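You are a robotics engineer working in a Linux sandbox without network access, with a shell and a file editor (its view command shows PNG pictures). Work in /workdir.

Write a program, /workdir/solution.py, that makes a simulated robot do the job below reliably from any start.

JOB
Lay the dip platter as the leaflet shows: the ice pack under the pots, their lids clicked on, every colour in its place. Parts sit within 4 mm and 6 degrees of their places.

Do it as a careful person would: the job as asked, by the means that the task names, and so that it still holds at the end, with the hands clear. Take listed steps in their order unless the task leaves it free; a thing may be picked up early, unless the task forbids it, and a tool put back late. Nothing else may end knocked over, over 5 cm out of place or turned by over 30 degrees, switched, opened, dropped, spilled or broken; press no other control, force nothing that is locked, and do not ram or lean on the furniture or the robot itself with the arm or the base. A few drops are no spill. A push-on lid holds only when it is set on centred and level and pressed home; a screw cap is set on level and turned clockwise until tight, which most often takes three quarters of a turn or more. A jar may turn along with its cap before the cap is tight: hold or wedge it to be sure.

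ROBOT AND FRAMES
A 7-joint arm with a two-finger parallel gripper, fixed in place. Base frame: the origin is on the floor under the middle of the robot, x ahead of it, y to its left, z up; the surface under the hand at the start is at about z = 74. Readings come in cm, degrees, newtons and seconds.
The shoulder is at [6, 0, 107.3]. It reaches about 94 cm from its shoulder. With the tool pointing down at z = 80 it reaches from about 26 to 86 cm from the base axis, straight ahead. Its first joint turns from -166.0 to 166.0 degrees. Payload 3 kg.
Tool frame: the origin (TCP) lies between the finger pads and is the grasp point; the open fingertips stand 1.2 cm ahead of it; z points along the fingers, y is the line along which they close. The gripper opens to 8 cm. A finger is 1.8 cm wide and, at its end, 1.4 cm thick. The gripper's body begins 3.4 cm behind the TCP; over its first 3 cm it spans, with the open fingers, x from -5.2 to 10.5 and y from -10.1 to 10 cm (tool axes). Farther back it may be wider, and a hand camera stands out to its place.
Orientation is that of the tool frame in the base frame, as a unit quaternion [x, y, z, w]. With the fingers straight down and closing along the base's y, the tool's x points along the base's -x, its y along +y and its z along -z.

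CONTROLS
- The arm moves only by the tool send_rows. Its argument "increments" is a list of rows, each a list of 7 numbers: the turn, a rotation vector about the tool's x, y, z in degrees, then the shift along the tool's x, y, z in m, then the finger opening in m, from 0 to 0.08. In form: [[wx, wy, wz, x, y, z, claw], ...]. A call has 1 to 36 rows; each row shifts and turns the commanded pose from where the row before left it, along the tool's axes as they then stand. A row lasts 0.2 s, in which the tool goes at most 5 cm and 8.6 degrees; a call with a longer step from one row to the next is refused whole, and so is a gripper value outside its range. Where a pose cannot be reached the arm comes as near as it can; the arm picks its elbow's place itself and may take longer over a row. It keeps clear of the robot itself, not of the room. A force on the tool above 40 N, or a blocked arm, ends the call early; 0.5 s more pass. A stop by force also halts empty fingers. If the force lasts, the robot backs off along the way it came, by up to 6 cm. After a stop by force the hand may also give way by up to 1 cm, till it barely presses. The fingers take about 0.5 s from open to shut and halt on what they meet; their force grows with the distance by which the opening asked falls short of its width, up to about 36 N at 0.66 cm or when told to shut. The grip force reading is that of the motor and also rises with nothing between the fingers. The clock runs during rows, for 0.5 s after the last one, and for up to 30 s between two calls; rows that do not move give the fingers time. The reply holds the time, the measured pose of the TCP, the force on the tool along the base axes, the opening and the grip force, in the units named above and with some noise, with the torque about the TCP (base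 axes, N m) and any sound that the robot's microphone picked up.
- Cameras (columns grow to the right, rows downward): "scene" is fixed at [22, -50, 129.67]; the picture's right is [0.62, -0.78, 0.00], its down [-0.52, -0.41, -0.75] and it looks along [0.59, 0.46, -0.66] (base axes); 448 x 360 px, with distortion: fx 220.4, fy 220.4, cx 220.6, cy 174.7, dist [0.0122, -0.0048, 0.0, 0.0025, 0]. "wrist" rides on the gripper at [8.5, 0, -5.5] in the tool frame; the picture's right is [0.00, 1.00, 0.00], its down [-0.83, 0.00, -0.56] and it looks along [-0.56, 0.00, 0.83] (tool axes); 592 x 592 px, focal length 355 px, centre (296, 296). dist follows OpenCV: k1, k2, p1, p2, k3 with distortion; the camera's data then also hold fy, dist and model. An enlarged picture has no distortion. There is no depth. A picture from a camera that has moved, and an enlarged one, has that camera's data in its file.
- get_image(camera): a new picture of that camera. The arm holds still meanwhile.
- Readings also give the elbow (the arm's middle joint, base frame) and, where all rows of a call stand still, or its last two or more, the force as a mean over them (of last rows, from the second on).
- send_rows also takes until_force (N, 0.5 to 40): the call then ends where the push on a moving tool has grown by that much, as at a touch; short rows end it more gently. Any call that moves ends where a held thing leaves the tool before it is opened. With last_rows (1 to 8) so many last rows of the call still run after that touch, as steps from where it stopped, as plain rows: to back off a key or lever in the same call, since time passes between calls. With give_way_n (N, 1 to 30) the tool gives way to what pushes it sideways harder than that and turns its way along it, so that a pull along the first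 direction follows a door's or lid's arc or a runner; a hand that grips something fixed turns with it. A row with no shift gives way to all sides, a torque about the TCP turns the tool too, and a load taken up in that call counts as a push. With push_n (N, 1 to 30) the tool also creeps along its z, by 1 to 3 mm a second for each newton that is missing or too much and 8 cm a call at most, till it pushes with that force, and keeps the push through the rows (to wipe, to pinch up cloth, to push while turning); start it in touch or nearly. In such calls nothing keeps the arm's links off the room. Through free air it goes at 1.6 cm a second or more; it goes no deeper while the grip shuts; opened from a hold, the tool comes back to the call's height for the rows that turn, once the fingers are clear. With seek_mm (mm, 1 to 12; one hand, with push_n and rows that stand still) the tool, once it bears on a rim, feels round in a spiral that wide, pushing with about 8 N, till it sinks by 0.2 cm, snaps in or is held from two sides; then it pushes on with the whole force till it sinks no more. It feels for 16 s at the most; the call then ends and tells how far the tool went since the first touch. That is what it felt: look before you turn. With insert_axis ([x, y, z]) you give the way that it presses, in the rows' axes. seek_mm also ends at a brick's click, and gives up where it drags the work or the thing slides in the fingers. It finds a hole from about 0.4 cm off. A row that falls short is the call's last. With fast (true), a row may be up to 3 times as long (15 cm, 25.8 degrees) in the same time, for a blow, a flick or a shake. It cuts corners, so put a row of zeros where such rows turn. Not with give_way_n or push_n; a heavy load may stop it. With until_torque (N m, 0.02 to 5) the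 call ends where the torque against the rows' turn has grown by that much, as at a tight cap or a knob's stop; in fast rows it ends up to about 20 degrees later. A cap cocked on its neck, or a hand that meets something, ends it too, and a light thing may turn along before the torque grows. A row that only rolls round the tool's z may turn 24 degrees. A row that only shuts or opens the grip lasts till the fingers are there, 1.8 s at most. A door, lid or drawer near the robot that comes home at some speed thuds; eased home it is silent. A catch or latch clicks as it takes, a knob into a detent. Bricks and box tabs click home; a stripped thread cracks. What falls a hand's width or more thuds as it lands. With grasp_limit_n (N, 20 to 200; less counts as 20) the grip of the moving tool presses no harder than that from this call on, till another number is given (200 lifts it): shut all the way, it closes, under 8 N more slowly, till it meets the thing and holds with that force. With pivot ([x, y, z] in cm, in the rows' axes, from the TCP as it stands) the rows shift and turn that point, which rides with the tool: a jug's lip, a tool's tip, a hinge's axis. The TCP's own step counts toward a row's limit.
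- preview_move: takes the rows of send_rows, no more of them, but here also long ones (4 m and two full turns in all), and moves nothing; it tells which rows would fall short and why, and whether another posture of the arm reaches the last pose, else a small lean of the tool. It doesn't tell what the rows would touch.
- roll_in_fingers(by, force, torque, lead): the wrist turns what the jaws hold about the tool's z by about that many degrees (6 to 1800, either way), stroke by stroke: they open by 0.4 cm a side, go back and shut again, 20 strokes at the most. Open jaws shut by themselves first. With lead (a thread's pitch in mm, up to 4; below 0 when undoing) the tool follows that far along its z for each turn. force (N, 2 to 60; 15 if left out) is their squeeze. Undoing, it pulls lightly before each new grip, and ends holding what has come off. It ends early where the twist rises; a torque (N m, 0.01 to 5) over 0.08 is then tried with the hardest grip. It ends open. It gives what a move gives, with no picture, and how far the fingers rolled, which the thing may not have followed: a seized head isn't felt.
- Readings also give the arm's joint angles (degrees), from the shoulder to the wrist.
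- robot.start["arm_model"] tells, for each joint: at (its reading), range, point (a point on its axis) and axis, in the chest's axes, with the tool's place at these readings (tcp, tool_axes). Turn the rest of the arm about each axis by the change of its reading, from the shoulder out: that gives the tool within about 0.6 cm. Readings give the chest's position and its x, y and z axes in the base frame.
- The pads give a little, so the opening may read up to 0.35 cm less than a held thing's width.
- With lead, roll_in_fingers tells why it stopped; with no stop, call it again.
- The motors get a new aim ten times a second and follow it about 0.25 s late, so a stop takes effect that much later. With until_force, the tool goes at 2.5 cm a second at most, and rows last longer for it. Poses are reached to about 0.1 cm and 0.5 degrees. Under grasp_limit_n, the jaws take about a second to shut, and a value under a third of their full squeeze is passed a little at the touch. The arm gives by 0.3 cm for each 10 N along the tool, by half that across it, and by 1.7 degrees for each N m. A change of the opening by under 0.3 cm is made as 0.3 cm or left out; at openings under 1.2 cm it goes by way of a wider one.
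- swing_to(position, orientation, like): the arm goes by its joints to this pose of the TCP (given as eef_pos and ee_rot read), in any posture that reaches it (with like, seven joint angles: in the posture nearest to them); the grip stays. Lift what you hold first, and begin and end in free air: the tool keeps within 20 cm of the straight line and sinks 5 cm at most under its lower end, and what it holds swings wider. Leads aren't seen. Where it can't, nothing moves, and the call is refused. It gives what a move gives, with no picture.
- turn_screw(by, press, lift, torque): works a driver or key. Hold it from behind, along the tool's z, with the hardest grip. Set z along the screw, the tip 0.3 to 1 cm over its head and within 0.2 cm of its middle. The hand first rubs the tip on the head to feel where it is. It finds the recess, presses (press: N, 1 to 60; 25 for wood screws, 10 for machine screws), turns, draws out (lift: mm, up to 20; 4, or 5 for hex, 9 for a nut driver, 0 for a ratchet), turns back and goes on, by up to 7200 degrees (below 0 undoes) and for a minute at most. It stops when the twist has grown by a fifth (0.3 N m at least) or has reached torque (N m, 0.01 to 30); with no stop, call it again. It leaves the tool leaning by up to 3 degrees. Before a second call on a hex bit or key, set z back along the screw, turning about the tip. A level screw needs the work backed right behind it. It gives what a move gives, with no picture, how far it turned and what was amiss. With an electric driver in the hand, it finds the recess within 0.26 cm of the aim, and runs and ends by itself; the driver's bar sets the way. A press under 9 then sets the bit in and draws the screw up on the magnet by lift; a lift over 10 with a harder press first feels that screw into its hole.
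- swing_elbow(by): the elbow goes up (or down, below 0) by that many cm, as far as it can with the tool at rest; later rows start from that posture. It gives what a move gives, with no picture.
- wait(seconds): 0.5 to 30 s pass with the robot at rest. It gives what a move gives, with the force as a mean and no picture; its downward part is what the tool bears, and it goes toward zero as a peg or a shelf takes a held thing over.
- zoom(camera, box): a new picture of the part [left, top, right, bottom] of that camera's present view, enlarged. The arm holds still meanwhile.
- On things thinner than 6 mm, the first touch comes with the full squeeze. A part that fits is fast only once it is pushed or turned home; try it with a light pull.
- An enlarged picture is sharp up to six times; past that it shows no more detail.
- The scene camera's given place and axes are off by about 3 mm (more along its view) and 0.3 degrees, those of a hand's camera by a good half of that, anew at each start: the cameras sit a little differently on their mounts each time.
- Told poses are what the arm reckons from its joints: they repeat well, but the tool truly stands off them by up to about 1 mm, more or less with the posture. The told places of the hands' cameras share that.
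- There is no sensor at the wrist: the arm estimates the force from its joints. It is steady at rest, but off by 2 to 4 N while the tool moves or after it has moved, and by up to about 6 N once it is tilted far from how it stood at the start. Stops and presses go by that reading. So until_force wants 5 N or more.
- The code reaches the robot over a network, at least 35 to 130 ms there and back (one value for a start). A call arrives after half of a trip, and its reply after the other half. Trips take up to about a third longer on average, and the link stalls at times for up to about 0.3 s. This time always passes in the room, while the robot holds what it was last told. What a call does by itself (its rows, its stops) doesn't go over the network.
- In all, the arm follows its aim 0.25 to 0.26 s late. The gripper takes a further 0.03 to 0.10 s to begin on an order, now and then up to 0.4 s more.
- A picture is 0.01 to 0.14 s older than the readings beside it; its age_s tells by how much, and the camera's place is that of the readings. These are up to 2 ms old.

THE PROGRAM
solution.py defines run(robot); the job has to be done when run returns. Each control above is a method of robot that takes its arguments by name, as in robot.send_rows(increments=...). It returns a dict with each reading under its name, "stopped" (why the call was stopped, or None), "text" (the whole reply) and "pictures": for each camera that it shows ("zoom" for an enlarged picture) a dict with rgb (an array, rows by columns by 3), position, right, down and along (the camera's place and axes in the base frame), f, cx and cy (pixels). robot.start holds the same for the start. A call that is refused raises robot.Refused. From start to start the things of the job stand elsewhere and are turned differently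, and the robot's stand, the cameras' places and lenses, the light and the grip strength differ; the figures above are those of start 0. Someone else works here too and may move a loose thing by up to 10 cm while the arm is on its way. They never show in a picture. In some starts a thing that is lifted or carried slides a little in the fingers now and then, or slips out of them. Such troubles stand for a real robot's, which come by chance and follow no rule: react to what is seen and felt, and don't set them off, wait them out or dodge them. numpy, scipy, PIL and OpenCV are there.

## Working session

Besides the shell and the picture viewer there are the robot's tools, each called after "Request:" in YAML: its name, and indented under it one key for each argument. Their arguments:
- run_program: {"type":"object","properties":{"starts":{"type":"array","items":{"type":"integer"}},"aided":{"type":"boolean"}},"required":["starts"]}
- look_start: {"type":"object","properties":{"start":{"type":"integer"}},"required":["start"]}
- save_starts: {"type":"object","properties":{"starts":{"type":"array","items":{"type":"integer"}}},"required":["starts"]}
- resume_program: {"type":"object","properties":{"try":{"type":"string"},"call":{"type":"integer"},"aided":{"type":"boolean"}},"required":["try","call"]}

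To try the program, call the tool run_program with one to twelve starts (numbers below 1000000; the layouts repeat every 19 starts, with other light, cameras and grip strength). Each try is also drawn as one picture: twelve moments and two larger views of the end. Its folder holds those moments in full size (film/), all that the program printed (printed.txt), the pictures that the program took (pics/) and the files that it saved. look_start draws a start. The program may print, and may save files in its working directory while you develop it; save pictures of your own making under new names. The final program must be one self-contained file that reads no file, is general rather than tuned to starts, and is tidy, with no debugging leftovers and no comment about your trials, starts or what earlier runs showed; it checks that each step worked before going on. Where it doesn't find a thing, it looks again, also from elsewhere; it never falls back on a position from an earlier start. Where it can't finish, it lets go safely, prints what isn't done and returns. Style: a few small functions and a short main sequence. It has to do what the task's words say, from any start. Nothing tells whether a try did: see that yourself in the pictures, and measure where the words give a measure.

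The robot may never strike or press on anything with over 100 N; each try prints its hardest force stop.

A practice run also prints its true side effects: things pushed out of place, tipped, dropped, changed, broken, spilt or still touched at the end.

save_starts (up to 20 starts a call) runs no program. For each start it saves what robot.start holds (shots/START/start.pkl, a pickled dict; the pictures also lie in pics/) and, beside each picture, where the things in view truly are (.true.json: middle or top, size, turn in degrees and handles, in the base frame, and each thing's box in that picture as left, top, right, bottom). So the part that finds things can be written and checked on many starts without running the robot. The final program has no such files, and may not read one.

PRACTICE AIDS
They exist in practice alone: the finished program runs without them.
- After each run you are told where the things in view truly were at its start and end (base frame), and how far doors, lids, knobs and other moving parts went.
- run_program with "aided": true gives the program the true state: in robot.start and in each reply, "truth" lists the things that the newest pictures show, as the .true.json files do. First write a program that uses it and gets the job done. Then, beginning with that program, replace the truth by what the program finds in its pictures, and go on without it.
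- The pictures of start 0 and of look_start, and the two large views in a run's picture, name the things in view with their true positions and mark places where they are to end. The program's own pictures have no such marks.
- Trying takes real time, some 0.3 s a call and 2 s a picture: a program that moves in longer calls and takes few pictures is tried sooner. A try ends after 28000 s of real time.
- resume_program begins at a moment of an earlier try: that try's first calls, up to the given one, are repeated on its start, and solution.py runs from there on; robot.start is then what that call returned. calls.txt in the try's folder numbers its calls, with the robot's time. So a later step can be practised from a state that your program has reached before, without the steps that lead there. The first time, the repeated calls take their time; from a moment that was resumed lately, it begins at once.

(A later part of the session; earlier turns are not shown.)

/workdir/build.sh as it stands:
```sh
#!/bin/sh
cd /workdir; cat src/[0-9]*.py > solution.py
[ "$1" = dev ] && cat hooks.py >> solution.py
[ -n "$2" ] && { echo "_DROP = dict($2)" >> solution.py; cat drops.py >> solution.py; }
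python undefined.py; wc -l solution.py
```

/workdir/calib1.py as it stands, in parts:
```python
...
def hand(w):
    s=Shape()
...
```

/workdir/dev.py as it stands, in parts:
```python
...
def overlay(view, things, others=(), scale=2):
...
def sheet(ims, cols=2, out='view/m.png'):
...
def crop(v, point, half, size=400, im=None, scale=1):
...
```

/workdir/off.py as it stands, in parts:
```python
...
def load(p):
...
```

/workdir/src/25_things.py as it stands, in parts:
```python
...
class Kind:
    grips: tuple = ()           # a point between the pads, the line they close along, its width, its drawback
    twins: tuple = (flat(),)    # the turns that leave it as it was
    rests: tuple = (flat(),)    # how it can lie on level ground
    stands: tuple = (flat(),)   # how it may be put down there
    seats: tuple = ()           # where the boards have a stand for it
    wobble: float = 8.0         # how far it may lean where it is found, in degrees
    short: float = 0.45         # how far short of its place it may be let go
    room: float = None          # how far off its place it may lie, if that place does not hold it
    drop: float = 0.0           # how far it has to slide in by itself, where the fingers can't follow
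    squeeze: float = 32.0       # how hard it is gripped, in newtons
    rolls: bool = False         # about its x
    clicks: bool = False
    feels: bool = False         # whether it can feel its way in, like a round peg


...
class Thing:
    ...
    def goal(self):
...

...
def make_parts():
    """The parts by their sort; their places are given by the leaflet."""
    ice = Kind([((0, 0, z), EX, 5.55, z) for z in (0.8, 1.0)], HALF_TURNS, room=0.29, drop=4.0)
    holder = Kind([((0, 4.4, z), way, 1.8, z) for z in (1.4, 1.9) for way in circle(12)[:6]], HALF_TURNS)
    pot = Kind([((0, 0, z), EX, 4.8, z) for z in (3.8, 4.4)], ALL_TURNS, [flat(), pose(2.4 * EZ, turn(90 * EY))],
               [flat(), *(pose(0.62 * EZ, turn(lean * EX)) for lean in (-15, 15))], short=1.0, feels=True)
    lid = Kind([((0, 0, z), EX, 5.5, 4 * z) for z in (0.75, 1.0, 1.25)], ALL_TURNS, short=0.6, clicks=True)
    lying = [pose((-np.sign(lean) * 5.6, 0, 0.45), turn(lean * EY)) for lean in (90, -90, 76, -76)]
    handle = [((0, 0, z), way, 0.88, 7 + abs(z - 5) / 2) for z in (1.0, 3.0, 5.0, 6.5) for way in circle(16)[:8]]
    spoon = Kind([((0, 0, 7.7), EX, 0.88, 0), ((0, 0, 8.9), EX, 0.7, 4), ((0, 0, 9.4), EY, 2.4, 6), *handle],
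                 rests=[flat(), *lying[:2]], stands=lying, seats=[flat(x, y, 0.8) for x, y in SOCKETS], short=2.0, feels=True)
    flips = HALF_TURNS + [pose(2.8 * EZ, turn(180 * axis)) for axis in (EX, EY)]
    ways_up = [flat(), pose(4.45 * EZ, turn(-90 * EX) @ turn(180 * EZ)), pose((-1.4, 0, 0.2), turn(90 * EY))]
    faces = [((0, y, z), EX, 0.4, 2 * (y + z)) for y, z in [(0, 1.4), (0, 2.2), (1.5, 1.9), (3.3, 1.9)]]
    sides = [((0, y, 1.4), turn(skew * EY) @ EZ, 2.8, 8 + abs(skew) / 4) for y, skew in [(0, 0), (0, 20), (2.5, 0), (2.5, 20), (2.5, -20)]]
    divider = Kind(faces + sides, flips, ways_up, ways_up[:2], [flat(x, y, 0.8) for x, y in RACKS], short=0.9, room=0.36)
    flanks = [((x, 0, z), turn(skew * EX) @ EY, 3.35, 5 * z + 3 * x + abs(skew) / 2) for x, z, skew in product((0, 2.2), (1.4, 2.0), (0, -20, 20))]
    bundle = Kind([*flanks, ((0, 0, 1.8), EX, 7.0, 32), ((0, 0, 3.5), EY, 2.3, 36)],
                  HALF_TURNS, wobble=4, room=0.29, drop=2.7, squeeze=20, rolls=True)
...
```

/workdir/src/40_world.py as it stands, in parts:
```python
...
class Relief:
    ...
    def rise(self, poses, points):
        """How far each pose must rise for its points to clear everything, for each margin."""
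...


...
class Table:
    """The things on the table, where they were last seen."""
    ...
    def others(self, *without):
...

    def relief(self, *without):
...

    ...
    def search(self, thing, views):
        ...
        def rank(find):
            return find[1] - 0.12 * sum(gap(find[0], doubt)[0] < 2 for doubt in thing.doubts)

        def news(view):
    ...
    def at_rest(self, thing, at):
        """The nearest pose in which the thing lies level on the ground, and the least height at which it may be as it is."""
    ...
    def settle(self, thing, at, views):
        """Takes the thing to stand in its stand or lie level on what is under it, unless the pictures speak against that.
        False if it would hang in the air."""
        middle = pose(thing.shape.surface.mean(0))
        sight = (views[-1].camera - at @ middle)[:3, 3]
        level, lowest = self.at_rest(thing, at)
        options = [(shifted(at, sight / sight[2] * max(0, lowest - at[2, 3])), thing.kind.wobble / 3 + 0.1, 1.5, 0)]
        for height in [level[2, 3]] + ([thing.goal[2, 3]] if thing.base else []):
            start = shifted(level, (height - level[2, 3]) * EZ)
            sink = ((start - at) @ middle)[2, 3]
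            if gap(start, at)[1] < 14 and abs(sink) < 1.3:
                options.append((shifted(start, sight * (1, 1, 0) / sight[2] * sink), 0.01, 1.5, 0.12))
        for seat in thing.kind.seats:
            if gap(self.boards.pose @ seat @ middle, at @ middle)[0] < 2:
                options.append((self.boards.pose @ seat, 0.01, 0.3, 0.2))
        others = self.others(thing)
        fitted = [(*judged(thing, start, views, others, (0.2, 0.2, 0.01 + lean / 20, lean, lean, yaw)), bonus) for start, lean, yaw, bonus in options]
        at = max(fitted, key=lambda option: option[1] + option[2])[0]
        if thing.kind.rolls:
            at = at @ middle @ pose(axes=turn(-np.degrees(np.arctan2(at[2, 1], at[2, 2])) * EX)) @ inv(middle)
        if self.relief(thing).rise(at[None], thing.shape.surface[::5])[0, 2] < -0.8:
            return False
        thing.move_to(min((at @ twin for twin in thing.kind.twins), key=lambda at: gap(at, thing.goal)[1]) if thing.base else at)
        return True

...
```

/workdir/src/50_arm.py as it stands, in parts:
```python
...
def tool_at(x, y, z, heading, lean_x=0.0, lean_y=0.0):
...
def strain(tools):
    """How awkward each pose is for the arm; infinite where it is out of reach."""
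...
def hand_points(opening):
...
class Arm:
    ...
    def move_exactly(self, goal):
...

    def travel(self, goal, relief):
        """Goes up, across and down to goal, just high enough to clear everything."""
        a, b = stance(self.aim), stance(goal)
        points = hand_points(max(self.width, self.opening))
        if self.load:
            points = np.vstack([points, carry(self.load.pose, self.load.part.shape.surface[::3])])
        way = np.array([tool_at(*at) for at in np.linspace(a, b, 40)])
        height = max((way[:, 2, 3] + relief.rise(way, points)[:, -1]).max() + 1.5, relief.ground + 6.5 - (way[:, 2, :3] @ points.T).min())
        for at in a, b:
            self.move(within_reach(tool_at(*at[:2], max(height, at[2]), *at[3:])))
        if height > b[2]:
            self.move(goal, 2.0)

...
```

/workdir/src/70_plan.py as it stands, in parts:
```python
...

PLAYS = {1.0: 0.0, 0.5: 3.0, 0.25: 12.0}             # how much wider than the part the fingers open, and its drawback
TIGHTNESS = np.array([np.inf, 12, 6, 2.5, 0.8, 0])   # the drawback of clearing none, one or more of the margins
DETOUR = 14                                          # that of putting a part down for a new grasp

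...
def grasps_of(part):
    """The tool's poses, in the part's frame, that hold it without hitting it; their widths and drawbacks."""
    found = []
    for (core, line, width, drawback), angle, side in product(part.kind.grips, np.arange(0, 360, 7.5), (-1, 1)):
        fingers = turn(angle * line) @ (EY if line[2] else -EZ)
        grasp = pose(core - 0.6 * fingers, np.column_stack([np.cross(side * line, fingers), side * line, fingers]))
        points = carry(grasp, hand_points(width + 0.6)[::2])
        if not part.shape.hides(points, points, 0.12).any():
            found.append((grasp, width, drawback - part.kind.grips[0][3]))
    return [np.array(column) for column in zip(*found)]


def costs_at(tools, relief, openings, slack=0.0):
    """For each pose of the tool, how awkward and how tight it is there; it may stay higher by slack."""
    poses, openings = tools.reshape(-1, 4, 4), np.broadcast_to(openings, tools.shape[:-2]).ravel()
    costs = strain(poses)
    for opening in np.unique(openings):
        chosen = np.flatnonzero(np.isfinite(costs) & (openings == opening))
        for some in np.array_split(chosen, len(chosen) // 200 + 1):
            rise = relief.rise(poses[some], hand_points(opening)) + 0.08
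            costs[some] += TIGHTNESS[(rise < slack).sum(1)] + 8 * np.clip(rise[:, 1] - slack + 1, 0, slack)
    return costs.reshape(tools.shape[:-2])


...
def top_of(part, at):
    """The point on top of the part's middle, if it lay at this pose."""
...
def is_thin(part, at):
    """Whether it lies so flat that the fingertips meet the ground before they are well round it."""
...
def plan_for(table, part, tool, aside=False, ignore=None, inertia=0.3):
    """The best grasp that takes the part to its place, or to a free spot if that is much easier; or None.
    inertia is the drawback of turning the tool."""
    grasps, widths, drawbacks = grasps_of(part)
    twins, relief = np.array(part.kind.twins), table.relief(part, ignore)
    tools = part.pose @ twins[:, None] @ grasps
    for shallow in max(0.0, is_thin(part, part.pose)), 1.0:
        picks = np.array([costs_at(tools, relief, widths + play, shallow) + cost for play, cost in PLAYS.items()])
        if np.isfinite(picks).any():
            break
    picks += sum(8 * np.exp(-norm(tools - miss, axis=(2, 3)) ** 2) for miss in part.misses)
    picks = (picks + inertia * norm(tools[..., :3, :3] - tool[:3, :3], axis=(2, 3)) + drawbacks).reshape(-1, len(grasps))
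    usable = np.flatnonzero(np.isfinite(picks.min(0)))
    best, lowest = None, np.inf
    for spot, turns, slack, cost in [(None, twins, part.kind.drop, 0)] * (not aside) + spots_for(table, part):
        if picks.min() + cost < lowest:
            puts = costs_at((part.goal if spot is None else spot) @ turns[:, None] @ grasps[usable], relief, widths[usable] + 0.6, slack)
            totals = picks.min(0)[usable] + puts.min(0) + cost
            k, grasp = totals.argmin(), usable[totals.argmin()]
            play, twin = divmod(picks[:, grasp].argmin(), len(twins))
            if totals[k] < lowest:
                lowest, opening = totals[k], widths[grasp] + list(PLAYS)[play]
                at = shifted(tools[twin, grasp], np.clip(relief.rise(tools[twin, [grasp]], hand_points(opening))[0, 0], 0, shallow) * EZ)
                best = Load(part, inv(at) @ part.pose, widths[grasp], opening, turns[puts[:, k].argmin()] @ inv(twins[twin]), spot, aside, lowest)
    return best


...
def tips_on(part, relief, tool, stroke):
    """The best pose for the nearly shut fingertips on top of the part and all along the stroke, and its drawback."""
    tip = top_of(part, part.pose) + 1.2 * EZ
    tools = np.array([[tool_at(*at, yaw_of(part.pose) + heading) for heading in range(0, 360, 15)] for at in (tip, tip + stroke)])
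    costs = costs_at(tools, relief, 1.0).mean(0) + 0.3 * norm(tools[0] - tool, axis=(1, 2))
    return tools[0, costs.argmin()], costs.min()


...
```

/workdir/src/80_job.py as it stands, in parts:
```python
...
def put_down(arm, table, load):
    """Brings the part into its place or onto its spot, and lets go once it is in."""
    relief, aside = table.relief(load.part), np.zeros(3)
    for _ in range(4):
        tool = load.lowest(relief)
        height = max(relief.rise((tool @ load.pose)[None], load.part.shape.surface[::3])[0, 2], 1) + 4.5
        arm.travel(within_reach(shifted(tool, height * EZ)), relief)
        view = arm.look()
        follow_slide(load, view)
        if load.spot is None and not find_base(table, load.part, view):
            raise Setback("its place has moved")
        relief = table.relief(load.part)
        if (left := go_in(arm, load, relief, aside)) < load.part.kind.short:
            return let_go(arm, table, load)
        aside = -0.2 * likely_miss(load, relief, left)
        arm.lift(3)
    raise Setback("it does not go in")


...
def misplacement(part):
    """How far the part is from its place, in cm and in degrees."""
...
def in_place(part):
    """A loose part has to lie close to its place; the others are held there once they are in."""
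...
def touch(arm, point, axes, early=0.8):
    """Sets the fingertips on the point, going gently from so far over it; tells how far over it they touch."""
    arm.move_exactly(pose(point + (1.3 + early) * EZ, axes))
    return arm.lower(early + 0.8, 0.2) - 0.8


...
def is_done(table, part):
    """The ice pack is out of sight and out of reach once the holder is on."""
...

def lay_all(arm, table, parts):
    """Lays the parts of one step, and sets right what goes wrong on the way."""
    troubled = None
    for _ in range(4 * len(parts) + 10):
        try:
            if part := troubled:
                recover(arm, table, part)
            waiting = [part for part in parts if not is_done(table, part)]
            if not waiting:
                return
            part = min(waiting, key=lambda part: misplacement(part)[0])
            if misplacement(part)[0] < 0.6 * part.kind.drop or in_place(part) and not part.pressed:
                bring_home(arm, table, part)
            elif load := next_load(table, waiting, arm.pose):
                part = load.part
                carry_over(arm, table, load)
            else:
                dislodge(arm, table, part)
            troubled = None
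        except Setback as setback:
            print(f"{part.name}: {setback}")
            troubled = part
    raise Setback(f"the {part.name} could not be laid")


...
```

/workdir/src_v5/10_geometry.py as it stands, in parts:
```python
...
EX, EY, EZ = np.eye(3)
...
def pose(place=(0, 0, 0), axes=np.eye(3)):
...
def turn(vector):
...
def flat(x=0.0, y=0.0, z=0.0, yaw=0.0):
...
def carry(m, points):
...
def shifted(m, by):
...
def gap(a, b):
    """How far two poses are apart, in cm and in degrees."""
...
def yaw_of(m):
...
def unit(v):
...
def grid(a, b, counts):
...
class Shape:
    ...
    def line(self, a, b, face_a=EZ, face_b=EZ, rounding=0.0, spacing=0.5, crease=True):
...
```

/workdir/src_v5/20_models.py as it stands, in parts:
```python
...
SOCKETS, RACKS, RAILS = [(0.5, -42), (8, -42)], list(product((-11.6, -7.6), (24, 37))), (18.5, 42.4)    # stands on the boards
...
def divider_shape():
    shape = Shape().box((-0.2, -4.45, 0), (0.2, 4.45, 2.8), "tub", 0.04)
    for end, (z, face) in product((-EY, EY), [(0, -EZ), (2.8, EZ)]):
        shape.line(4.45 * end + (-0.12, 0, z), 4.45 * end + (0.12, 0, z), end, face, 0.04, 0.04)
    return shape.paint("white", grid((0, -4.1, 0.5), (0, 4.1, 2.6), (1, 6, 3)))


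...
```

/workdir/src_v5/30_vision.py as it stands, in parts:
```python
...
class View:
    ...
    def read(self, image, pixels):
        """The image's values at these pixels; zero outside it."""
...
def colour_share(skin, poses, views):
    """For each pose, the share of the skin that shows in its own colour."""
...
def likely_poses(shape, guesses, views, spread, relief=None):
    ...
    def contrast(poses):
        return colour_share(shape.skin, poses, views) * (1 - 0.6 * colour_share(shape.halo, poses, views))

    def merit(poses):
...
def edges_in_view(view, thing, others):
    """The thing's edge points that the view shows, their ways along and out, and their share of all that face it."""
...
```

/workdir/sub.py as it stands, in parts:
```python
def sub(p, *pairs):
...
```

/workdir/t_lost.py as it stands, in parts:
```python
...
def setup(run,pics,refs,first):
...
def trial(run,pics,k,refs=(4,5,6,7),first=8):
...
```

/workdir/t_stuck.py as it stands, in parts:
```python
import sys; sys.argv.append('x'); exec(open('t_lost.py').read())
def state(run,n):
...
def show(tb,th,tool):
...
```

View /workdir/view/m.png

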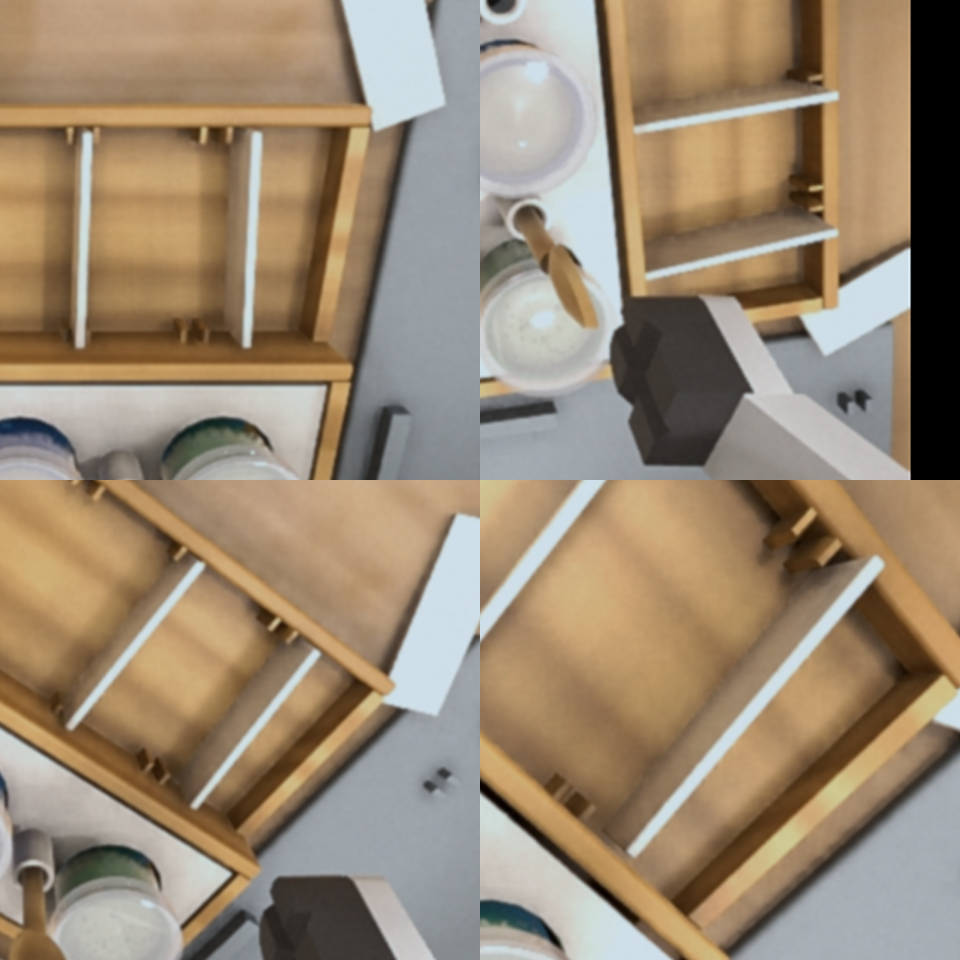

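```bash
cd /workdir && f() { awk -v a=$2 -v b=$3 '$1>=a && $1<=b' runs/026_start$1/log.txt; }; f 51 98 200 | grep -E "DROP|search div|plan div|!! (pick|hover|put)|CHECK|confirm divider (False|True).*|lower" | grep -v -E "off 0\.[0-3]|tilt 0/0|left -?0\.[0-3]" | sed -E 's/ c[0-9]+ t[0-9]+//; s/\[[0-9., ]+\] \[/[/' | uniq | cut -c1-135 | head -70
```

```text
 98 DROP divider [-8.22 14.5   7.94]
 98   !! put_down dropped on purpose
104 search divider True [-10.85  23.37   1.04] ERR [ 0.01  0.03 -0.06] yaw 0.9 tilt 79/107
106 confirm divider True [-10.91  23.41   1.16] ERR [-0.06  0.06  0.13] yaw -0.4 tilt 76/107 
106 confirm divider True [-7.28 23.96  0.78] ERR [0.21 0.04 0.03] yaw 0.4 tilt 0/9 
106 plan divider NONE
106 plan divider  pick [90. -0. -0.] put [ 0. -0. -0.] open 1.4
107 plan divider  pick [90. -0. -0.] put [ 0. -0. -0.] open 1.4
111 plan divider NONE
111 plan divider  pick [90.  0.  0.] put [-0.  0. -0.] open 1.4
112 confirm divider True [-7.74 23.97  0.8 ] ERR [-0.25  0.04  0.05] yaw -5.3 tilt 0/9 
112 plan divider  pick [85.  0. -0.] put [-0.  0. -0.] open 1.4
112   lower (3.0, 0.4) left 1.17 F [-0.5  0.2  1. ]
112   !! pick_up the fingers met something
118 search divider True [-7.72 23.99  0.8 ] ERR [-0.23  0.08  0.01] yaw -0.0 tilt 0/9
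120 confirm divider True [-7.31 23.95  0.8 ] ERR [0.19 0.04 0.01] yaw -0.1 tilt 0/9 
120 confirm divider True [-10.87  23.38   1.07] ERR [-0.03  0.08  0.07] yaw 1.0 tilt 74/107 
120 plan divider NONE
120 plan divider  pick [90. -0. -0.] put [ 0.  0. -0.] open 1.4
121 confirm divider False [-7.31 23.95  0.8 ] ERR [0.19 0.04 0.01] yaw -0.1 tilt 0/9 
121   !! hover_over it is not where it was
127 search divider True [-7.24 23.93  0.76] ERR [ 0.25  0.05 -0.02] yaw -0.0 tilt 1/9
129 confirm divider True [-7.3  23.93  0.8 ] ERR [0.2  0.05 0.02] yaw -0.1 tilt 0/9 
129 confirm divider True [-10.88  23.38   1.1 ] ERR [-0.02  0.09  0.09] yaw 1.5 tilt 75/107 
129 plan divider NONE
129 plan divider  pick [90. -0. -0.] put [0. 0. 0.] open 1.4
130 confirm divider False [-7.3  23.93  0.8 ] ERR [0.2  0.05 0.02] yaw -0.1 tilt 0/9 
130   !! hover_over it is not where it was
136 search divider True [-7.3  23.95  0.8 ] ERR [0.21 0.06 0.01] yaw 0.4 tilt 0/9
138 confirm divider True [-7.32 23.93  0.8 ] ERR [0.19 0.04 0.02] yaw -0.1 tilt 0/9 
138 confirm divider True [-10.88  23.42   1.08] ERR [-0.02  0.12  0.07] yaw 1.5 tilt 74/107 
138 plan divider NONE
138 plan divider  pick [90. -0. -0.] put [ 0. -0. -0.] open 1.4
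139 confirm divider True [-7.74 23.95  0.8 ] ERR [-0.23  0.06  0.01] yaw -5.4 tilt 0/9 
139 plan divider  pick [85.  0. -0.] put [ 0. -0. -0.] open 1.4
139   lower (3.0, 0.4) left 1.15 F [1.  1.2 2.1]
139   !! pick_up the fingers met something
147 confirm divider True [-10.88  23.41   1.12] ERR [-0.03  0.11  0.08] yaw 1.3 tilt 75/107 
147 plan divider NONE
147 plan divider  pick [90. -0. -0.] put [ 0.  0. -0.] open 1.4
148 plan divider  pick [90. -0. -0.] put [ 0.  0. -0.] open 1.4
152 plan divider NONE
152 plan divider  pick [90. -0. -0.] put [-0.  0. -0.] open 1.4
153 plan divider  pick [90. -0. -0.] put [-0.  0. -0.] open 1.4
157 plan divider PARK pick [ 92. -45.   4.] put [ 50.  34. -29.] open 3.8
158 confirm divider True [-11.14  23.46   0.95] ERR [-0.08  0.16 -0.15] yaw 0.3 tilt 78/107 
158 plan divider PARK pick [ 90.   0. -12.] put [45.  8.  9.] open 3.8
159 confirm divider True [-11.09  23.42   1.04] ERR [-0.04  0.12 -0.03] yaw 0.8 tilt 77/107 
159 plan divider PARK pick [ 93. -44.   5.] put [ 50.  34. -29.] open 3.8
160 confirm divider True [-11.14  23.45   0.98] ERR [-0.07  0.15 -0.15] yaw 1.1 tilt 79/107 
160 plan divider PARK pick [ 89.  -6. -11.] put [ 44. -12.  -3.] open 3.8
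161 confirm divider True [-11.1   23.47   1.03] ERR [-0.03  0.17 -0.07] yaw 0.6 tilt 78/107 
161 plan divider PARK pick [ 89.  -7. -12.] put [ 44. -13.  -4.] open 3.8
161   !! pick_up the fingers did not close on it
167 search divider True [-11.76  23.41   1.04] ERR [-0.01  0.02 -0.02] yaw -0.4 tilt 76/108
169 confirm divider True [-11.82  23.44   1.16] ERR [-0.1   0.06  0.17] yaw -0.2 tilt 73/108 
169 plan divider PARK pick [ 90. -45.   3.] put [ 50.  34. -29.] open 3.8
170 confirm divider True [-11.89  23.48   0.93] ERR [-0.14  0.09 -0.17] yaw 0.3 tilt 77/108 
170 plan divider PARK pick [ 89.  -0. -13.] put [44.  9.  9.] open 3.8
171 confirm divider True [-11.85  23.49   1.02] ERR [-0.11  0.11 -0.04] yaw 0.6 tilt 75/108 
171 plan divider PARK pick [ 92. -45.   5.] put [ 50.  34. -29.] open 3.8
172 confirm divider True [-11.89  23.51   0.95] ERR [-0.13  0.12 -0.16] yaw 0.5 tilt 78/108 
172 plan divider PARK pick [ 89.   0. -12.] put [44.  8.  9.] open 3.8
173 confirm divider True [-11.87  23.52   1.05] ERR [-0.12  0.13 -0.06] yaw 1.2 tilt 78/108 
173 plan divider PARK pick [ 89.   1. -12.] put [44.  8.  9.] open 3.8
173   !! pick_up the fingers did not close on it
179 search divider True [-12.92  23.48   1.08] ERR [-0.01  0.03  0.04] yaw 0.3 tilt 74/108
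181 confirm divider True [-12.94  23.47   1.11] ERR [-0.03  0.02  0.11] yaw 0.5 tilt 73/108 
181 plan divider PARK pick [ 89. -37.   3.] put [ 50.  40. -34.] open 3.8
182 confirm divider True [-13.04  23.43   0.81] ERR [-0.08 -0.02 -0.6 ] yaw 0.0 tilt 90/108 
```

```bash
cd /workdir && f() { awk -v a=$2 -v b=$3 '$1>=a && $1<=b' runs/026_start$1/log.txt; }; f 51 228 312 | grep -E "DROP|search .* bundle|plan .* bundle|!! (pick|hover|put|move)|CHECK|rub|draw_home|go_in" | sed -E 's/ c[0-9]+ t[0-9]+//; s/\[[0-9., ]+\] \[/[/' | uniq | cut -c1-135 | head -70; echo; f 53 612 664 | grep -E "DROP|search .* bundle|plan .* bundle|confirm cuc|!! (pick|hover|put|move)|CHECK" | sed -E 's/ c[0-9]+ t[0-9]+//; s/\[[0-9., ]+\] \[/[/' | uniq | cut -c1-135 | head -40
```

```text
228 DROP pepper bundle [-4.9   0.01  8.83]
228   !! put_down dropped on purpose
234 search pepper bundle True [-4.6   0.64  0.81] ERR [0.02 0.17 0.01] yaw -86.0 tilt 0/90
236 draw_home
237 CHECK pepper bundle off 0.70 0.6
237   rub [-0.2  -1.41  0.  ] [-4.64 -0.42  5.42] [2.7 2.3 4.6]
238 CHECK pepper bundle off 0.31 0.5
238 plan cucumber bundle  pick [-1.  0.  0.] put [-0.  0.  0.] open 4.3
239 plan cucumber bundle  pick [-0.  0.  0.] put [-0.  0.  0.] open 4.3
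240 DROP cucumber bundle [-5.21 -0.14  7.65]
240   !! put_down dropped on purpose
246 search cucumber bundle True [-5.65 -1.74  3.32] ERR [-0.05  0.1  -0.05] yaw -2.1 tilt 1/90
248 draw_home
249 CHECK pepper bundle off 0.68 0.6
249   !! move_exactly the arm fell short
249   !! draw_home the arm fell short
255 search pepper bundle True [-4.66  0.79  0.82] ERR [0.05 0.1  0.04] yaw -0.3 tilt 0/94
257 draw_home
258 CHECK pepper bundle off 0.71 1.1
258   !! move_exactly the arm fell short
258   !! draw_home the arm fell short
264 search pepper bundle True [-4.65  0.69  0.83] ERR [0.05 0.02 0.04] yaw 0.1 tilt 0/90
266 search carrot bundle True [-27.45 -31.42   0.38] ERR [0.13 0.12 0.38] yaw -0.4 tilt 5/0
266 draw_home
267 CHECK pepper bundle off 0.65 0.6
267   !! move_exactly the arm fell short
267   !! draw_home the arm fell short
273 search pepper bundle True [-4.51  0.74  0.81] ERR [0.06 0.06 0.02] yaw -63.9 tilt 0/90
275 draw_home
276 CHECK pepper bundle off 0.85 0.6
276   rub [-0.13 -1.74 -0.  ] [-4.59 -0.38  5.44] [5.8 4.1 4. ]
277   !! draw_home it is not where it was put
283 search pepper bundle True [-4.61 -0.16  0.81] ERR [0.08 0.06 0.01] yaw 0.3 tilt 0/60
285 plan cucumber bundle  pick [-5. -0. -3.] put [0. 0. 0.] open 4.3
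286 plan cucumber bundle  pick [-5. -0. -2.] put [0. 0. 0.] open 4.3
288   go_in 0.020000000000010232 dz 1.38
289 CHECK cucumber bundle off 0.15 0.6
289 plan carrot bundle  pick [-32.  -0.  -0.] put [-0.  0.  0.] open 4.3
290 plan carrot bundle  pick [-32.   0.   0.] put [-0.  0.  0.] open 4.3
291 DROP carrot bundle [-27.73 -31.41   6.25]
291   !! put_down dropped on purpose
297 search carrot bundle True [-27.67 -31.35   0.08] ERR [ 0.02  0.11 -0.01] yaw -0.7 tilt 0/0
299 plan carrot bundle  pick [148.   0.   0.] put [0. 0. 0.] open 4.3
300 plan carrot bundle  pick [147.   0.   0.] put [0. 0. 0.] open 4.3
300   !! pick_up the fingers met something
306 search carrot bundle True [-27.68 -31.37   0.12] ERR [0.05 0.08 0.03] yaw -0.1 tilt 1/0
308 plan carrot bundle  pick [-32.  -0.  -0.] put [ 0.  0. -0.] open 4.3
309 plan carrot bundle  pick [-33.   0.   0.] put [ 0.  0. -0.] open 4.3
311   go_in 0.01999999999999602 dz 2.03
312 CHECK carrot bundle off 0.07 0.2

612 DROP carrot bundle [ -8.37 -21.95   6.66]
612   !! put_down dropped on purpose
618 search carrot bundle True [ -9.09 -27.03   0.8 ] ERR [-0.11  0.03 -0.17] yaw 0.1 tilt 0/9
620 confirm cucumber bundle True [-22.92 -36.6    3.2 ] ERR [-1.47  0.33  1.99] yaw 68.7 tilt 69/0 
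621 CHECK corn bundle off 0.81 0.0
622 CHECK corn bundle off 0.08 0.9
622 plan cucumber bundle  pick [-99.  39.  -6.] put [ -0.  -0. -30.] open 4.3
622 plan carrot bundle  pick [ 0. -0.  0.] put [-0.  0.  0.] open 4.3
623 plan carrot bundle  pick [-0.  0.  0.] put [-0.  0.  0.] open 4.3
626 CHECK carrot bundle off 0.37 0.1
627 CHECK carrot bundle off 0.32 0.4
628 CHECK carrot bundle off 0.09 0.4
628 plan cucumber bundle  pick [-99.  39.  -6.] put [  0.   0. -30.] open 4.3
629 confirm cucumber bundle True [-23.31 -36.11   3.12] ERR [-1.81  0.84  1.98] yaw 70.5 tilt 67/0 
629 plan cucumber bundle  pick [-98.  37.  -5.] put [  0.   0. -30.] open 4.3
629   !! pick_up the fingers met something
635 search cucumber bundle True [-22.79 -36.58   3.15] ERR [-1.45  0.4   1.98] yaw 64.2 tilt 68/0
637 confirm cucumber bundle True [-23.12 -36.4    3.39] ERR [-1.63  0.57  2.26] yaw 69.4 tilt 66/0 
637 plan cucumber bundle  pick [81. 36. -5.] put [180.   0. -30.] open 4.3
638 confirm cucumber bundle False [-23.12 -36.4    3.39] ERR [-1.63  0.57  2.26] yaw 69.4 tilt 66/0 
638   !! hover_over it is not where it was
644 search cucumber bundle True [-22.36 -38.5    0.6 ] ERR [-0.33  0.08  0.45] yaw -2.6 tilt 11/0
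646 confirm cucumber bundle True [-21.65 -38.42   0.02] ERR [ 0.05  0.11 -0.1 ] yaw -0.1 tilt 0/0 
646 plan cucumber bundle  pick [12. -0.  0.] put [0. 0. 0.] open 4.3
647 confirm cucumber bundle True [-21.68 -38.5    0.02] ERR [ 0.02  0.03 -0.1 ] yaw -0.1 tilt 0/0 
647 plan cucumber bundle  pick [12. -0.  0.] put [0. 0. 0.] open 4.3
648 DROP cucumber bundle [-5.76  2.4   7.46]
648   !! put_down dropped on purpose
654 search cucumber bundle True [-12.47  -5.61   1.39] ERR [-0.05 -0.04 -0.13] yaw -32.4 tilt 21/63
656 confirm cucumber bundle True [-12.43  -5.62   1.63] ERR [-0.07 -0.04  0.09] yaw -33.3 tilt 23/63 
657 CHECK radish bundle off 0.70 0.1
658 CHECK radish bundle off 0.72 0.1
659 CHECK radish bundle off 0.69 0.1
660 CHECK radish bundle off 0.24 0.6
660 plan cucumber bundle  pick [-2. -0. -8.] put [-0.  0. 15.] open 4.3
661 confirm cucumber bundle True [-12.26  -5.56   1.23] ERR [ 0.12  0.02 -0.31] yaw -32.7 tilt 22/62 
661 plan cucumber bundle  pick [-2. -0. -7.] put [-0.  0. 15.] open 4.3
664 confirm cucumber bundle True [-4.57  5.26  0.79] ERR [ 0.03  0.04 -0.12] yaw -0.2 tilt 0/60 off 0.05 0.3
664 CHECK cucumber bundle off 0.06 0.3
```

```bash
cd /workdir && grep -E "cucumber" runs/026_start53/log.txt | head -3 | cut -c1-200; grep -E "cucumber" runs/026_start53/log.txt | grep -E "search" | head -5 | cut -c1-200; f() { awk -v a=$2 -v b=$3 '$1>=a && $1<=b' runs/026_start$1/log.txt; }; f 51 300 300 | cut -c1-200;  f 47 268 562 | grep -E "plan spoon|!! (pick|hover|put|move)|CHECK|STROKE|confirm spoon True.*ERR" | sed -E 's/ c[0-9]+ t[0-9]+//; s/\[[0-9., ]+\] \[/[/' | uniq | cut -c1-135 | tail -32
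```

```text
  9 c35 t55 search cucumber bundle True [0.67, 0.7, 0.71] [-21.65 -38.57  -0.  ] ERR [0.14 0.05 0.  ] yaw -0.0 tilt 0/0
101 c532 t1048 confirm cucumber bundle True [0.61, 0.62, 0.63, 0.59] [-21.67 -38.62   0.01] ERR [ 0.03 -0.    0.07] yaw -0.3 tilt 0/0 
134 c679 t1387 confirm cucumber bundle True [0.62, 0.65, 0.65, 0.64] [-21.66 -38.6    0.01] ERR [ 0.    0.01 -0.08] yaw 0.7 tilt 0/0 
  9 c35 t55 search cucumber bundle True [0.67, 0.7, 0.71] [-21.65 -38.57  -0.  ] ERR [0.14 0.05 0.  ] yaw -0.0 tilt 0/0
255 c1194 t2578 search cucumber bundle False [0.65, 0.66, 0.71, 0.66, 0.67, 0.69, 0.65, 0.66] [-21.67 -38.59   0.01] ERR [-0.01 -0.   -0.1 ] yaw 1.0 tilt 0/0
261 c1219 t2644 search cucumber bundle True [0.63, 0.7, 0.67, 0.69, 0.67, 0.67, 0.7, 0.69] [-21.42 -38.45   0.31] ERR [0.09 0.09 0.21] yaw 2.2 tilt 6/0
588 c2658 t5838 search cucumber bundle True [0.62, 0.68, 0.52, 0.68, 0.69, 0.68, 0.7, 0.51] [-23.03 -36.8    3.32] ERR [-1.61  0.11  2.04] yaw 67.9 tilt 71/0
635 c2919 t6281 search cucumber bundle True [0.65, 0.64, 0.56, 0.66, 0.65, 0.58, 0.64, 0.62] [-22.79 -36.58   3.15] ERR [-1.45  0.4   1.98] yaw 64.2 tilt 68/0
300 c1563 t2751 confirm carrot bundle True [0.67, 0.68, 0.67, 0.41] [-27.82 -31.37  -0.  ] ERR [-0.13  0.08 -0.09] yaw -0.9 tilt 0/0 
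300 c1563 t2751 plan carrot bundle  pick [147.   0.   0.] put [0. 0. 0.] open 4.3
300 c1566 t2756   exact [ 0.01 -0.12 -0.01  0.26 -0.32  0.  ]
300 c1567 t2758   lower (3.0, 0.4) left 0.64 F [ 1.  -1.3  0.5]
300 c1567 t2758   !! pick_up the fingers met something
300 c1567 t2758   !! pick_up the fingers met something
300 c1567 t2758 recover
300 c1569 t2761 survey
268 confirm spoon True [-5.22 -6.    1.25] ERR [ 0.06 -0.06 -0.01] yaw 0.3 tilt 90/90 
268 plan spoon  pick [  1. -19.  -3.] put [180.   0.   0.] open 3.4
269   !! hover_over it is not where it was
485 confirm spoon True [-5.35 -5.93  1.24] ERR [ 0.06 -0.03 -0.02] yaw -1.1 tilt 90/90 
485 plan spoon PARK pick [1. 2. 2.] put [31.  1.  3.] open 1.9
485 plan spoon PARK pick [ 76.  -5. -22.] put [ 27. -13. -23.] open 1.4
486 confirm spoon True [-5.22 -5.89  1.25] ERR [ 0.09  0.04 -0.02] yaw -0.1 tilt 90/90 
486 plan spoon PARK pick [ 77.  -5. -22.] put [ 27. -13. -23.] open 1.4
486   !! pick_up the fingers did not close on it
494 confirm spoon True [-4.93 -6.09  1.25] ERR [ 0.01 -0.04 -0.01] yaw 1.8 tilt 90/90 
500 plan spoon NONE
500 plan spoon PARK pick [ 78.  -5. -22.] put [ 27. -13. -23.] open 1.4
501 confirm spoon True [-4.9  -6.02  1.25] ERR [ 0.05  0.04 -0.02] yaw 1.7 tilt 90/90 
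501 plan spoon NONE
501   !! hover_over no grasp is free
561 confirm spoon True [-5.06 -5.71  1.26] ERR [ 0.1   0.27 -0.02] yaw -0.7 tilt 90/90 
561 plan spoon PARK pick [ 75.  -6. -22.] put [ 27. -13. -23.] open 1.4
561 plan spoon  pick [ 81. -11. -13.] put [90. 15.  0.] open 1.9
562 plan spoon  pick [ 87. -14. -10.] put [90. 15.  0.] open 1.9
562   !! pick_up the fingers did not close on it
```

```bash
cd /workdir && cat > q.py <<'EOF'
import sys; sys.argv.append('x'); exec(open('t_lost.py').read())
_s=Table.settle
def settle(self,th,at,views):
    r=_s(self,th,at,views); S=inv(self.boards.pose); print('   settle',r,(S@at)[:3,3],'tilt',np.degrees(np.arcsin(at[2,0])).round(),'roll',np.degrees(np.arctan2(at[2,1],at[2,2])).round(),'level',(S@self.at_rest(th,at)[0])[:3,3]); return r
Table.settle=settle
for p in (250,583):
    vs,tb,th=trial('026_start53',list(range(p,p+6)),18,refs=range(4,10),first=10)
print([round(edges_in_view(v,th,[v.hand])[-1],2) for v in vs])
vs,tb,T=setup('026_start53',list(range(250,256)),range(4,10),10); th=tb.things[18]
sheet([crop(v,top_of(th,th.pose),70,400,overlay(v,[th]),2) for v in vs[-2:]])
EOF
OMP_NUM_THREADS=1 python q.py; awk '$1>=247 && $1<=255' runs/026_start53/log.txt | grep cucumber | cut -c1-200
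```

```text
   settle True [-21.64 -38.56  -0.  ] tilt 0.0 roll -0.0 level [-21.64 -38.56   0.01]
026_start53 250 cucumber bundle True [0.08, 0.66, 0.61, 0.62, 0.48, 0.57, 0.6, 0.52, 0.49, 0.66, 0.66, 0.27] at [-21.65 -38.55   1.73] ERR [ 0.01  0.03 -0.09] tilt 0/0 8s
   settle True [-21.75 -38.55   0.03] tilt -0.0 roll 0.0 level [-21.75 -38.55   0.02]
026_start53 583 cucumber bundle True [0.12, 0.69, 0.66, 0.56, 0.55, 0.65, 0.69, 0.6, 0.68, 0.7, 0.34] at [-21.72 -38.54   1.74] ERR [-0.01 -0.02 -0.09] tilt 0/0 9s
[np.float64(0.0), np.float64(0.0), np.float64(0.3), np.float64(1.0), np.float64(0.0), np.float64(0.0)]
255 c1194 t2578 confirm cucumber bundle False [0.66, 0.68, 0.64, 0.64] [-21.67 -38.59   0.01] ERR [-0.01 -0.   -0.1 ] yaw 1.0 tilt 0/0 
255 c1194 t2578 search cucumber bundle False [0.65, 0.66, 0.71, 0.66, 0.67, 0.69, 0.65, 0.66] [-21.67 -38.59   0.01] ERR [-0.01 -0.   -0.1 ] yaw 1.0 tilt 0/0
```

View /workdir/view/m.png

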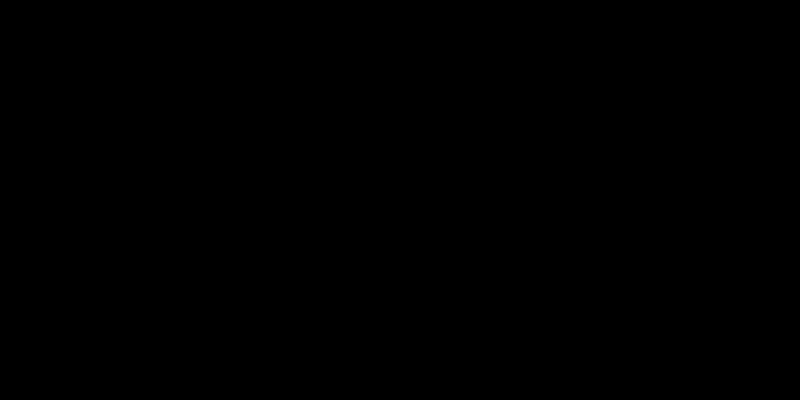

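```bash
cd /workdir && cat > ed.py <<'EOF'
exec(open('sub.py').read())
sub('src/20_models.py',
 ('''grid((0, -4.1, 0.5), (0, 4.1, 2.6), (1, 6, 3)))''', '''grid((0, -4.1, 0.1), (0, 4.1, 2.7), (1, 6, 3)))'''))
sub('src/25_things.py',
 ('''    spoon = Kind([((0, 0, 7.7), EX, 0.88, 0), ((0, 0, 8.9), EX, 0.7, 4), ((0, 0, 9.4), EY, 2.4, 6), *handle],
                 rests=[flat(), *lying[:2]], stands=lying, seats=[flat(x, y, 0.8) for x, y in SOCKETS], short=2.0, feels=True)''',
  '''    turning = [((0, 0, z), turn(skew * EX) @ EY, abs(skew) / 15, 60) for z, skew in product((1.8, 5.8), (-55, -30, 30, 55))]
    spoon = Kind([((0, 0, 7.7), EX, 0.88, 0), ((0, 0, 8.9), EX, 0.7, 4), ((0, 0, 9.4), EY, 2.4, 6), *handle, *turning],
                 rests=[flat(), *lying[:2]], stands=lying, seats=[flat(x, y, 0.8) for x, y in SOCKETS], short=2.0, feels=True, from_front=True)'''),
 ('''    feels: bool = False ''', '''    from_front: bool = False    # whether it is carried low along the platter's front, not over the pots
    feels: bool = False '''),
)
sub('src/30_vision.py',
 ('''        return colour_share(shape.skin, poses, views) * (1 - 0.6 * colour_share(shape.halo, poses, views))
''', '''        perched = np.clip((poses @ middle)[:, 2, 3] - relief.ground - 4, 0, 5) if relief else 0
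        return colour_share(shape.skin, poses, views) * (1 - 0.6 * colour_share(shape.halo, poses, views)) * (1 - 0.1 * perched)
'''))
sub('src/40_world.py',
 ('''        for height in [level[2, 3]] + ([thing.goal[2, 3]] if thing.base else []):''',
  '''        for height in [level[2, 3]] + ([thing.goal[2, 3]] if thing.base and gap(at, thing.goal)[0] < 4 else []):'''),
 ('''            return find[1] - 0.12 * sum(gap(find[0], doubt)[0] < 2 for doubt in thing.doubts)
''', '''            at, sure = find
            return sure - 0.12 * sum(gap(at, doubt)[0] < 2 for doubt in thing.doubts) - min(0.002 * gap(at, self.at_rest(thing, at)[0])[1], 0.06)
'''))
sub('src/50_arm.py',
 ('''    def travel(self, goal, relief):
        """Goes up, across and down to goal, just high enough to clear everything."""''',
  '''    def travel(self, goal, relief, floor=6.5):
        """Goes up, across and down to goal, just high enough to clear everything and to keep so far over the table."""'''),
 ('''relief.ground + 6.5 - ''', '''relief.ground + floor - '''))
sub('src/70_plan.py',
 ('''PLAYS = {1.0: 0.0, 0.5: 3.0, 0.25: 12.0}             # how much wider than the part the fingers open, and its drawback''',
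  '''PLAYS = {2: -1, 1: 0, 0.5: 3, 0.25: 12}              # how much wider than the part the fingers open, and its drawback'''),
 ('''turn(angle * line) @ (EY if line[2] else -EZ)''', '''turn(angle * line) @ unit(np.cross(line, EX if abs(line[0]) < 0.5 else EY))'''),
 ('''    poses, openings = tools.reshape(-1, 4, 4), np.broadcast_to(openings, tools.shape[:-2]).ravel()
    costs = strain(poses)
''', '''    poses, (openings, slack) = tools.reshape(-1, 4, 4), (np.broadcast_to(each, tools.shape[:-2]).ravel() for each in (openings, slack))
    costs = np.where(openings <= 8, strain(poses), np.inf)
'''),
 ('''            rise = relief.rise(poses[some], hand_points(opening)) + 0.08
            costs[some] += TIGHTNESS[(rise < slack).sum(1)] + 8 * np.clip(rise[:, 1] - slack + 1, 0, slack)
''', '''            excess = relief.rise(poses[some], hand_points(opening)) + 0.08 - slack[some, None]
            costs[some] += TIGHTNESS[(excess < 0).sum(1)] + 8 * np.clip(excess[:, 1] + 1, 0, slack[some])
'''),
 ('''    for shallow in max(0.0, is_thin(part, part.pose)), 1.0:
        picks = np.array([costs_at(tools, relief, widths + play, shallow) + cost for play, cost in PLAYS.items()])
        if np.isfinite(picks).any():
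            break
''', '''    plays, spare = list(PLAYS)[not part.misses:], abs(tools[..., 2, :3]) @ (0.9, 0, 0.6) + 0.05      # how much higher the pads still catch it
    for slack in is_thin(part, part.pose) * spare, spare:
        picks = np.array([costs_at(tools, relief, widths + play, slack) + PLAYS[play] for play in plays])
        if np.isfinite(picks).any():
            break
'''),
 ('''    for spot, turns, slack, cost in [(None, twins, part.kind.drop, 0)]''', '''    for spot, turns, drop, cost in [(None, twins, part.kind.drop, 0)]'''),
 ('''widths[usable] + 0.6, slack)''', '''widths[usable] + 0.6, drop)'''),
 ('''widths[grasp] + list(PLAYS)[play]''', '''widths[grasp] + plays[play]'''),
 ('''[0, 0], 0, shallow) * EZ)''', '''[0, 0], 0, slack[twin, grasp]) * EZ)'''),
)
sub('src/80_job.py',
 ('''    relief, aside = table.relief(load.part), np.zeros(3)
''', '''    relief, aside = table.relief(load.part), np.zeros(3)
    if load.part.kind.from_front and load.spot is None:
        arm.travel(shifted(load.target, table.platter.pose[:3, :3] @ (-13, 0, 2.5)), relief, floor=4.8)
'''),
 ('''            waiting = [part for part in parts if not is_done(table, part)]
            if not waiting:
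                return
            part = min(waiting, key=lambda part: misplacement(part)[0])
            if misplacement(part)[0] < 0.6 * part.kind.drop or in_place(part) and not part.pressed:
''', '''            waiting = [part for part in parts if not is_done(table, part)]
            if not waiting:
                return
            waiting = [part for part in waiting if is_astray(table, part)] or waiting
            part = min(waiting, key=lambda part: misplacement(part)[0])
            if is_nearly_home(part):
'''),
 ('''def lay_all(arm, table, parts):
    """Lays the parts of one step, and sets right what goes wrong on the way."""''',
  '''def is_nearly_home(part):
    return misplacement(part)[0] < 0.6 * part.kind.drop or in_place(part) and not part.pressed


def is_astray(table, part):
    """Whether it lies on the platter where it does not belong, in the way of the others."""
    return (abs(carry(inv(table.platter.pose), top_of(part, part.pose))[:2]) < (10, 14)).all() and not is_nearly_home(part)


def lay_all(arm, table, parts):
    """Lays the parts of one step, and sets right what goes wrong on the way."""'''),
)
EOF
python ed.py && ./build.sh && cat > t_mc.py <<'EOF'
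import sys; sys.argv.append('x'); exec(open('t_stuck.py').read())
v,tb=state('026_start51',45); th=tb.things[11]; S=tb.boards.pose
print([(t.name,t.laid) for t in tb.loose if not t.laid])
rel=tb.relief(th); R=np.random.default_rng(int(sys.argv[1])); mid=pose((0,0,5.6)); n=0
lo,hi=eval(sys.argv[2])
while n<int(sys.argv[3]):
    x,y=R.uniform(lo,hi); yaw=R.uniform(0,360)
    at=S@flat(x,y,0,yaw)@th.kind.rests[R.integers(1,3)]; r=rel.rise(at[None],th.shape.surface)[0,0]
    if r>0.9: continue
    th.pose=shifted(at,r*EZ); n+=1; print('yaw %3.0f'%((yaw+90)%180-90),end=' '); show(tb,th,v.hand.pose)
EOF
OMP_NUM_THREADS=1 python t_mc.py 0 "(-8,-10),(-1,10)" 16 | sed 's/np.float64//g; s/array//g'
```

```text
undefined set()
unused {'__init__', 'run'}
1576 solution.py
[('spoon', False), ('spoon', False), ('divider', False), ('divider', False), ('divider', False), ('divider', False), ('carrot bundle', False), ('cucumber bundle', False), ('pepper bundle', False), ('radish bundle', False), ('corn bundle', False)]
yaw -64 spoon [-5.72  1.9   1.72] ((115.3), 'PARK', ([-34.,  -8., -12.]), ([0.96, 0.08, 5.67]), (3.0)) 3.5s
yaw  86 spoon [-2.14  6.27  1.72] None 1.0s
    the fingers cannot get at it
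yaw  83 spoon [-4.78  6.45  1.72] ((116.7), 'PARK', ([113., -14.,  -6.]), ([0.96, 0.08, 1.67]), (3.0)) 0.6s
yaw  62 spoon [-4.19 -4.49  1.72] ((72.1), 'PARK', ([62., 13., -7.]), ([0.96, 0.  , 0.84]), (1.38)) 0.7s
yaw  43 spoon [-4.88 -1.86  1.72] ((84.7), 'PARK', ([ 43.,  21., -22.]), ([1.06, 0.  , 4.7 ]), (1.88)) 0.7s
yaw -77 spoon [-4.4   0.07  1.72] ((126.8), 'PARK', ([-47., -17., -15.]), ([ 1.35, -0.11,  2.  ]), (3.0)) 1.0s
yaw  76 spoon [-5.22  4.18  1.72] ((127.7), 'PARK', ([ 46.,  22., -21.]), ([ 1.06, -0.15,  5.54]), (3.0)) 0.6s
yaw  87 spoon [-4.04 -4.3   1.72] None 1.3s
   stroke [-1.8  0.   0. ] 22.8s
yaw -69 spoon [-4.09  1.57  1.72] ((108.8), 'PARK', ([-39.,  -5.,  -6.]), ([-0.87, -0.04,  1.73]), (3.0)) 1.0s
yaw -55 spoon [-3.83  1.45  1.72] ((112.7), 'PARK', ([-25.,  -3.,  -7.]), ([ 0.87, -0.04,  5.87]), (3.0)) 0.9s
yaw  55 spoon [-5.14 -8.    1.72] ((56.9), 'PARK', ([55.,  6., -4.]), ([-0.87,  0.  ,  5.08]), (1.88)) 0.7s
yaw  89 spoon [-2.75  7.74  1.72] None 0.9s
    the fingers cannot get at it
yaw  62 spoon [-6.01 -6.71  1.72] ((110.8), 'PARK', ([32., -0., -0.]), ([0.76, 0.  , 5.8 ]), (3.0)) 0.6s
yaw  88 spoon [-7.51 -0.53  1.72] None 1.2s
   stroke [ 1.8 -0.  -0. ] 17.6s
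yaw  76 spoon [-3.16 -3.13  1.72] None 1.0s
   stroke [-2.48 -2.47 -0.  ] 11.7s
yaw -76 spoon [-4.91  0.66  1.72] ((112.5), 'PARK', ([-46.,  -0.,  -0.]), ([-0.76,  0.  ,  5.8 ]), (3.0)) 1.0s
```

```bash
cd /workdir && cat > ed.py <<'EOF'
exec(open('sub.py').read())
sub('src/70_plan.py',
 ('''    tip = top_of(part, part.pose) + 1.2 * EZ
    tools = np.array([[tool_at(*at, yaw_of(part.pose) + heading) for heading in range(0, 360, 15)] for at in (tip, tip + stroke)])
    costs = costs_at(tools, relief, 1.0).mean(0) + 0.3 * norm(tools[0] - tool, axis=(1, 2))
''', '''    tip, turns = top_of(part, part.pose), np.array(list(product(range(0, 360, 15), (0, -15, 15))))
    tools = np.array([[flat(*at, yaw_of(part.pose) + yaw) @ tool_at(0, 0, 0, 0, 0, lean) @ TIPS for yaw, lean in turns] for at in (tip, tip + stroke)])
    costs = costs_at(tools, relief, 1.0).mean(0) + 0.3 * norm(tools[0] - tool, axis=(1, 2)) + abs(turns[:, 1])
'''),
 ('''DETOUR = 14 ''', '''TIPS = flat(z=-1.2)                                  # the tool as seen from the fingertips
DETOUR = 14 '''))
sub('src/80_job.py',
 ('''    arm.move_exactly(pose(point + (1.3 + early) * EZ, axes))''', '''    arm.move_exactly(pose(point + (0.1 + early) * EZ, axes) @ TIPS)'''))
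EOF
python ed.py && ./build.sh && (OMP_NUM_THREADS=1 python t_mc.py 1 "(-3,-10),(-1,10)" 5 > a.txt &  OMP_NUM_THREADS=1 python t_mc.py 2 "(-16,-45),(12,-14)" 40 > b.txt; wait; cat a.txt; grep -c . b.txt; grep -E -A1 "None|\(\(1[0-9][0-9]" b.txt | grep -E "None|\(\(1[0-9][0-9]|stroke|fingers") | sed 's/np.float64//g; s/array//g'
```

```text
undefined set()
unused {'run', '__init__'}
1577 solution.py
[('spoon', False), ('spoon', False), ('divider', False), ('divider', False), ('divider', False), ('divider', False), ('carrot bundle', False), ('cucumber bundle', False), ('pepper bundle', False), ('radish bundle', False), ('corn bundle', False)]
yaw -90 spoon [-2.59 -4.23  1.72] None 3.5s
   stroke [-3.5  0.   0. ] 25.4s
yaw  76 spoon [-2.38  5.88  1.72] None 0.9s
   stroke [-3.5  0.   0. ] 14.6s
yaw  71 spoon [-2.14  1.37  1.72] None 0.9s
   stroke [-3.5  0.   0. ] 9.8s
yaw -78 spoon [-2.67 -6.45  1.72] None 1.7s
   stroke [-3.5  0.   0. ] 26.0s
yaw -87 spoon [-1.42  5.3   1.72] None 1.0s
   stroke [-3.5  0.   0. ] 11.1s
42
yaw -76 spoon [ 11.09 -45.08   1.68] None 0.6s
    the fingers cannot get at it
```

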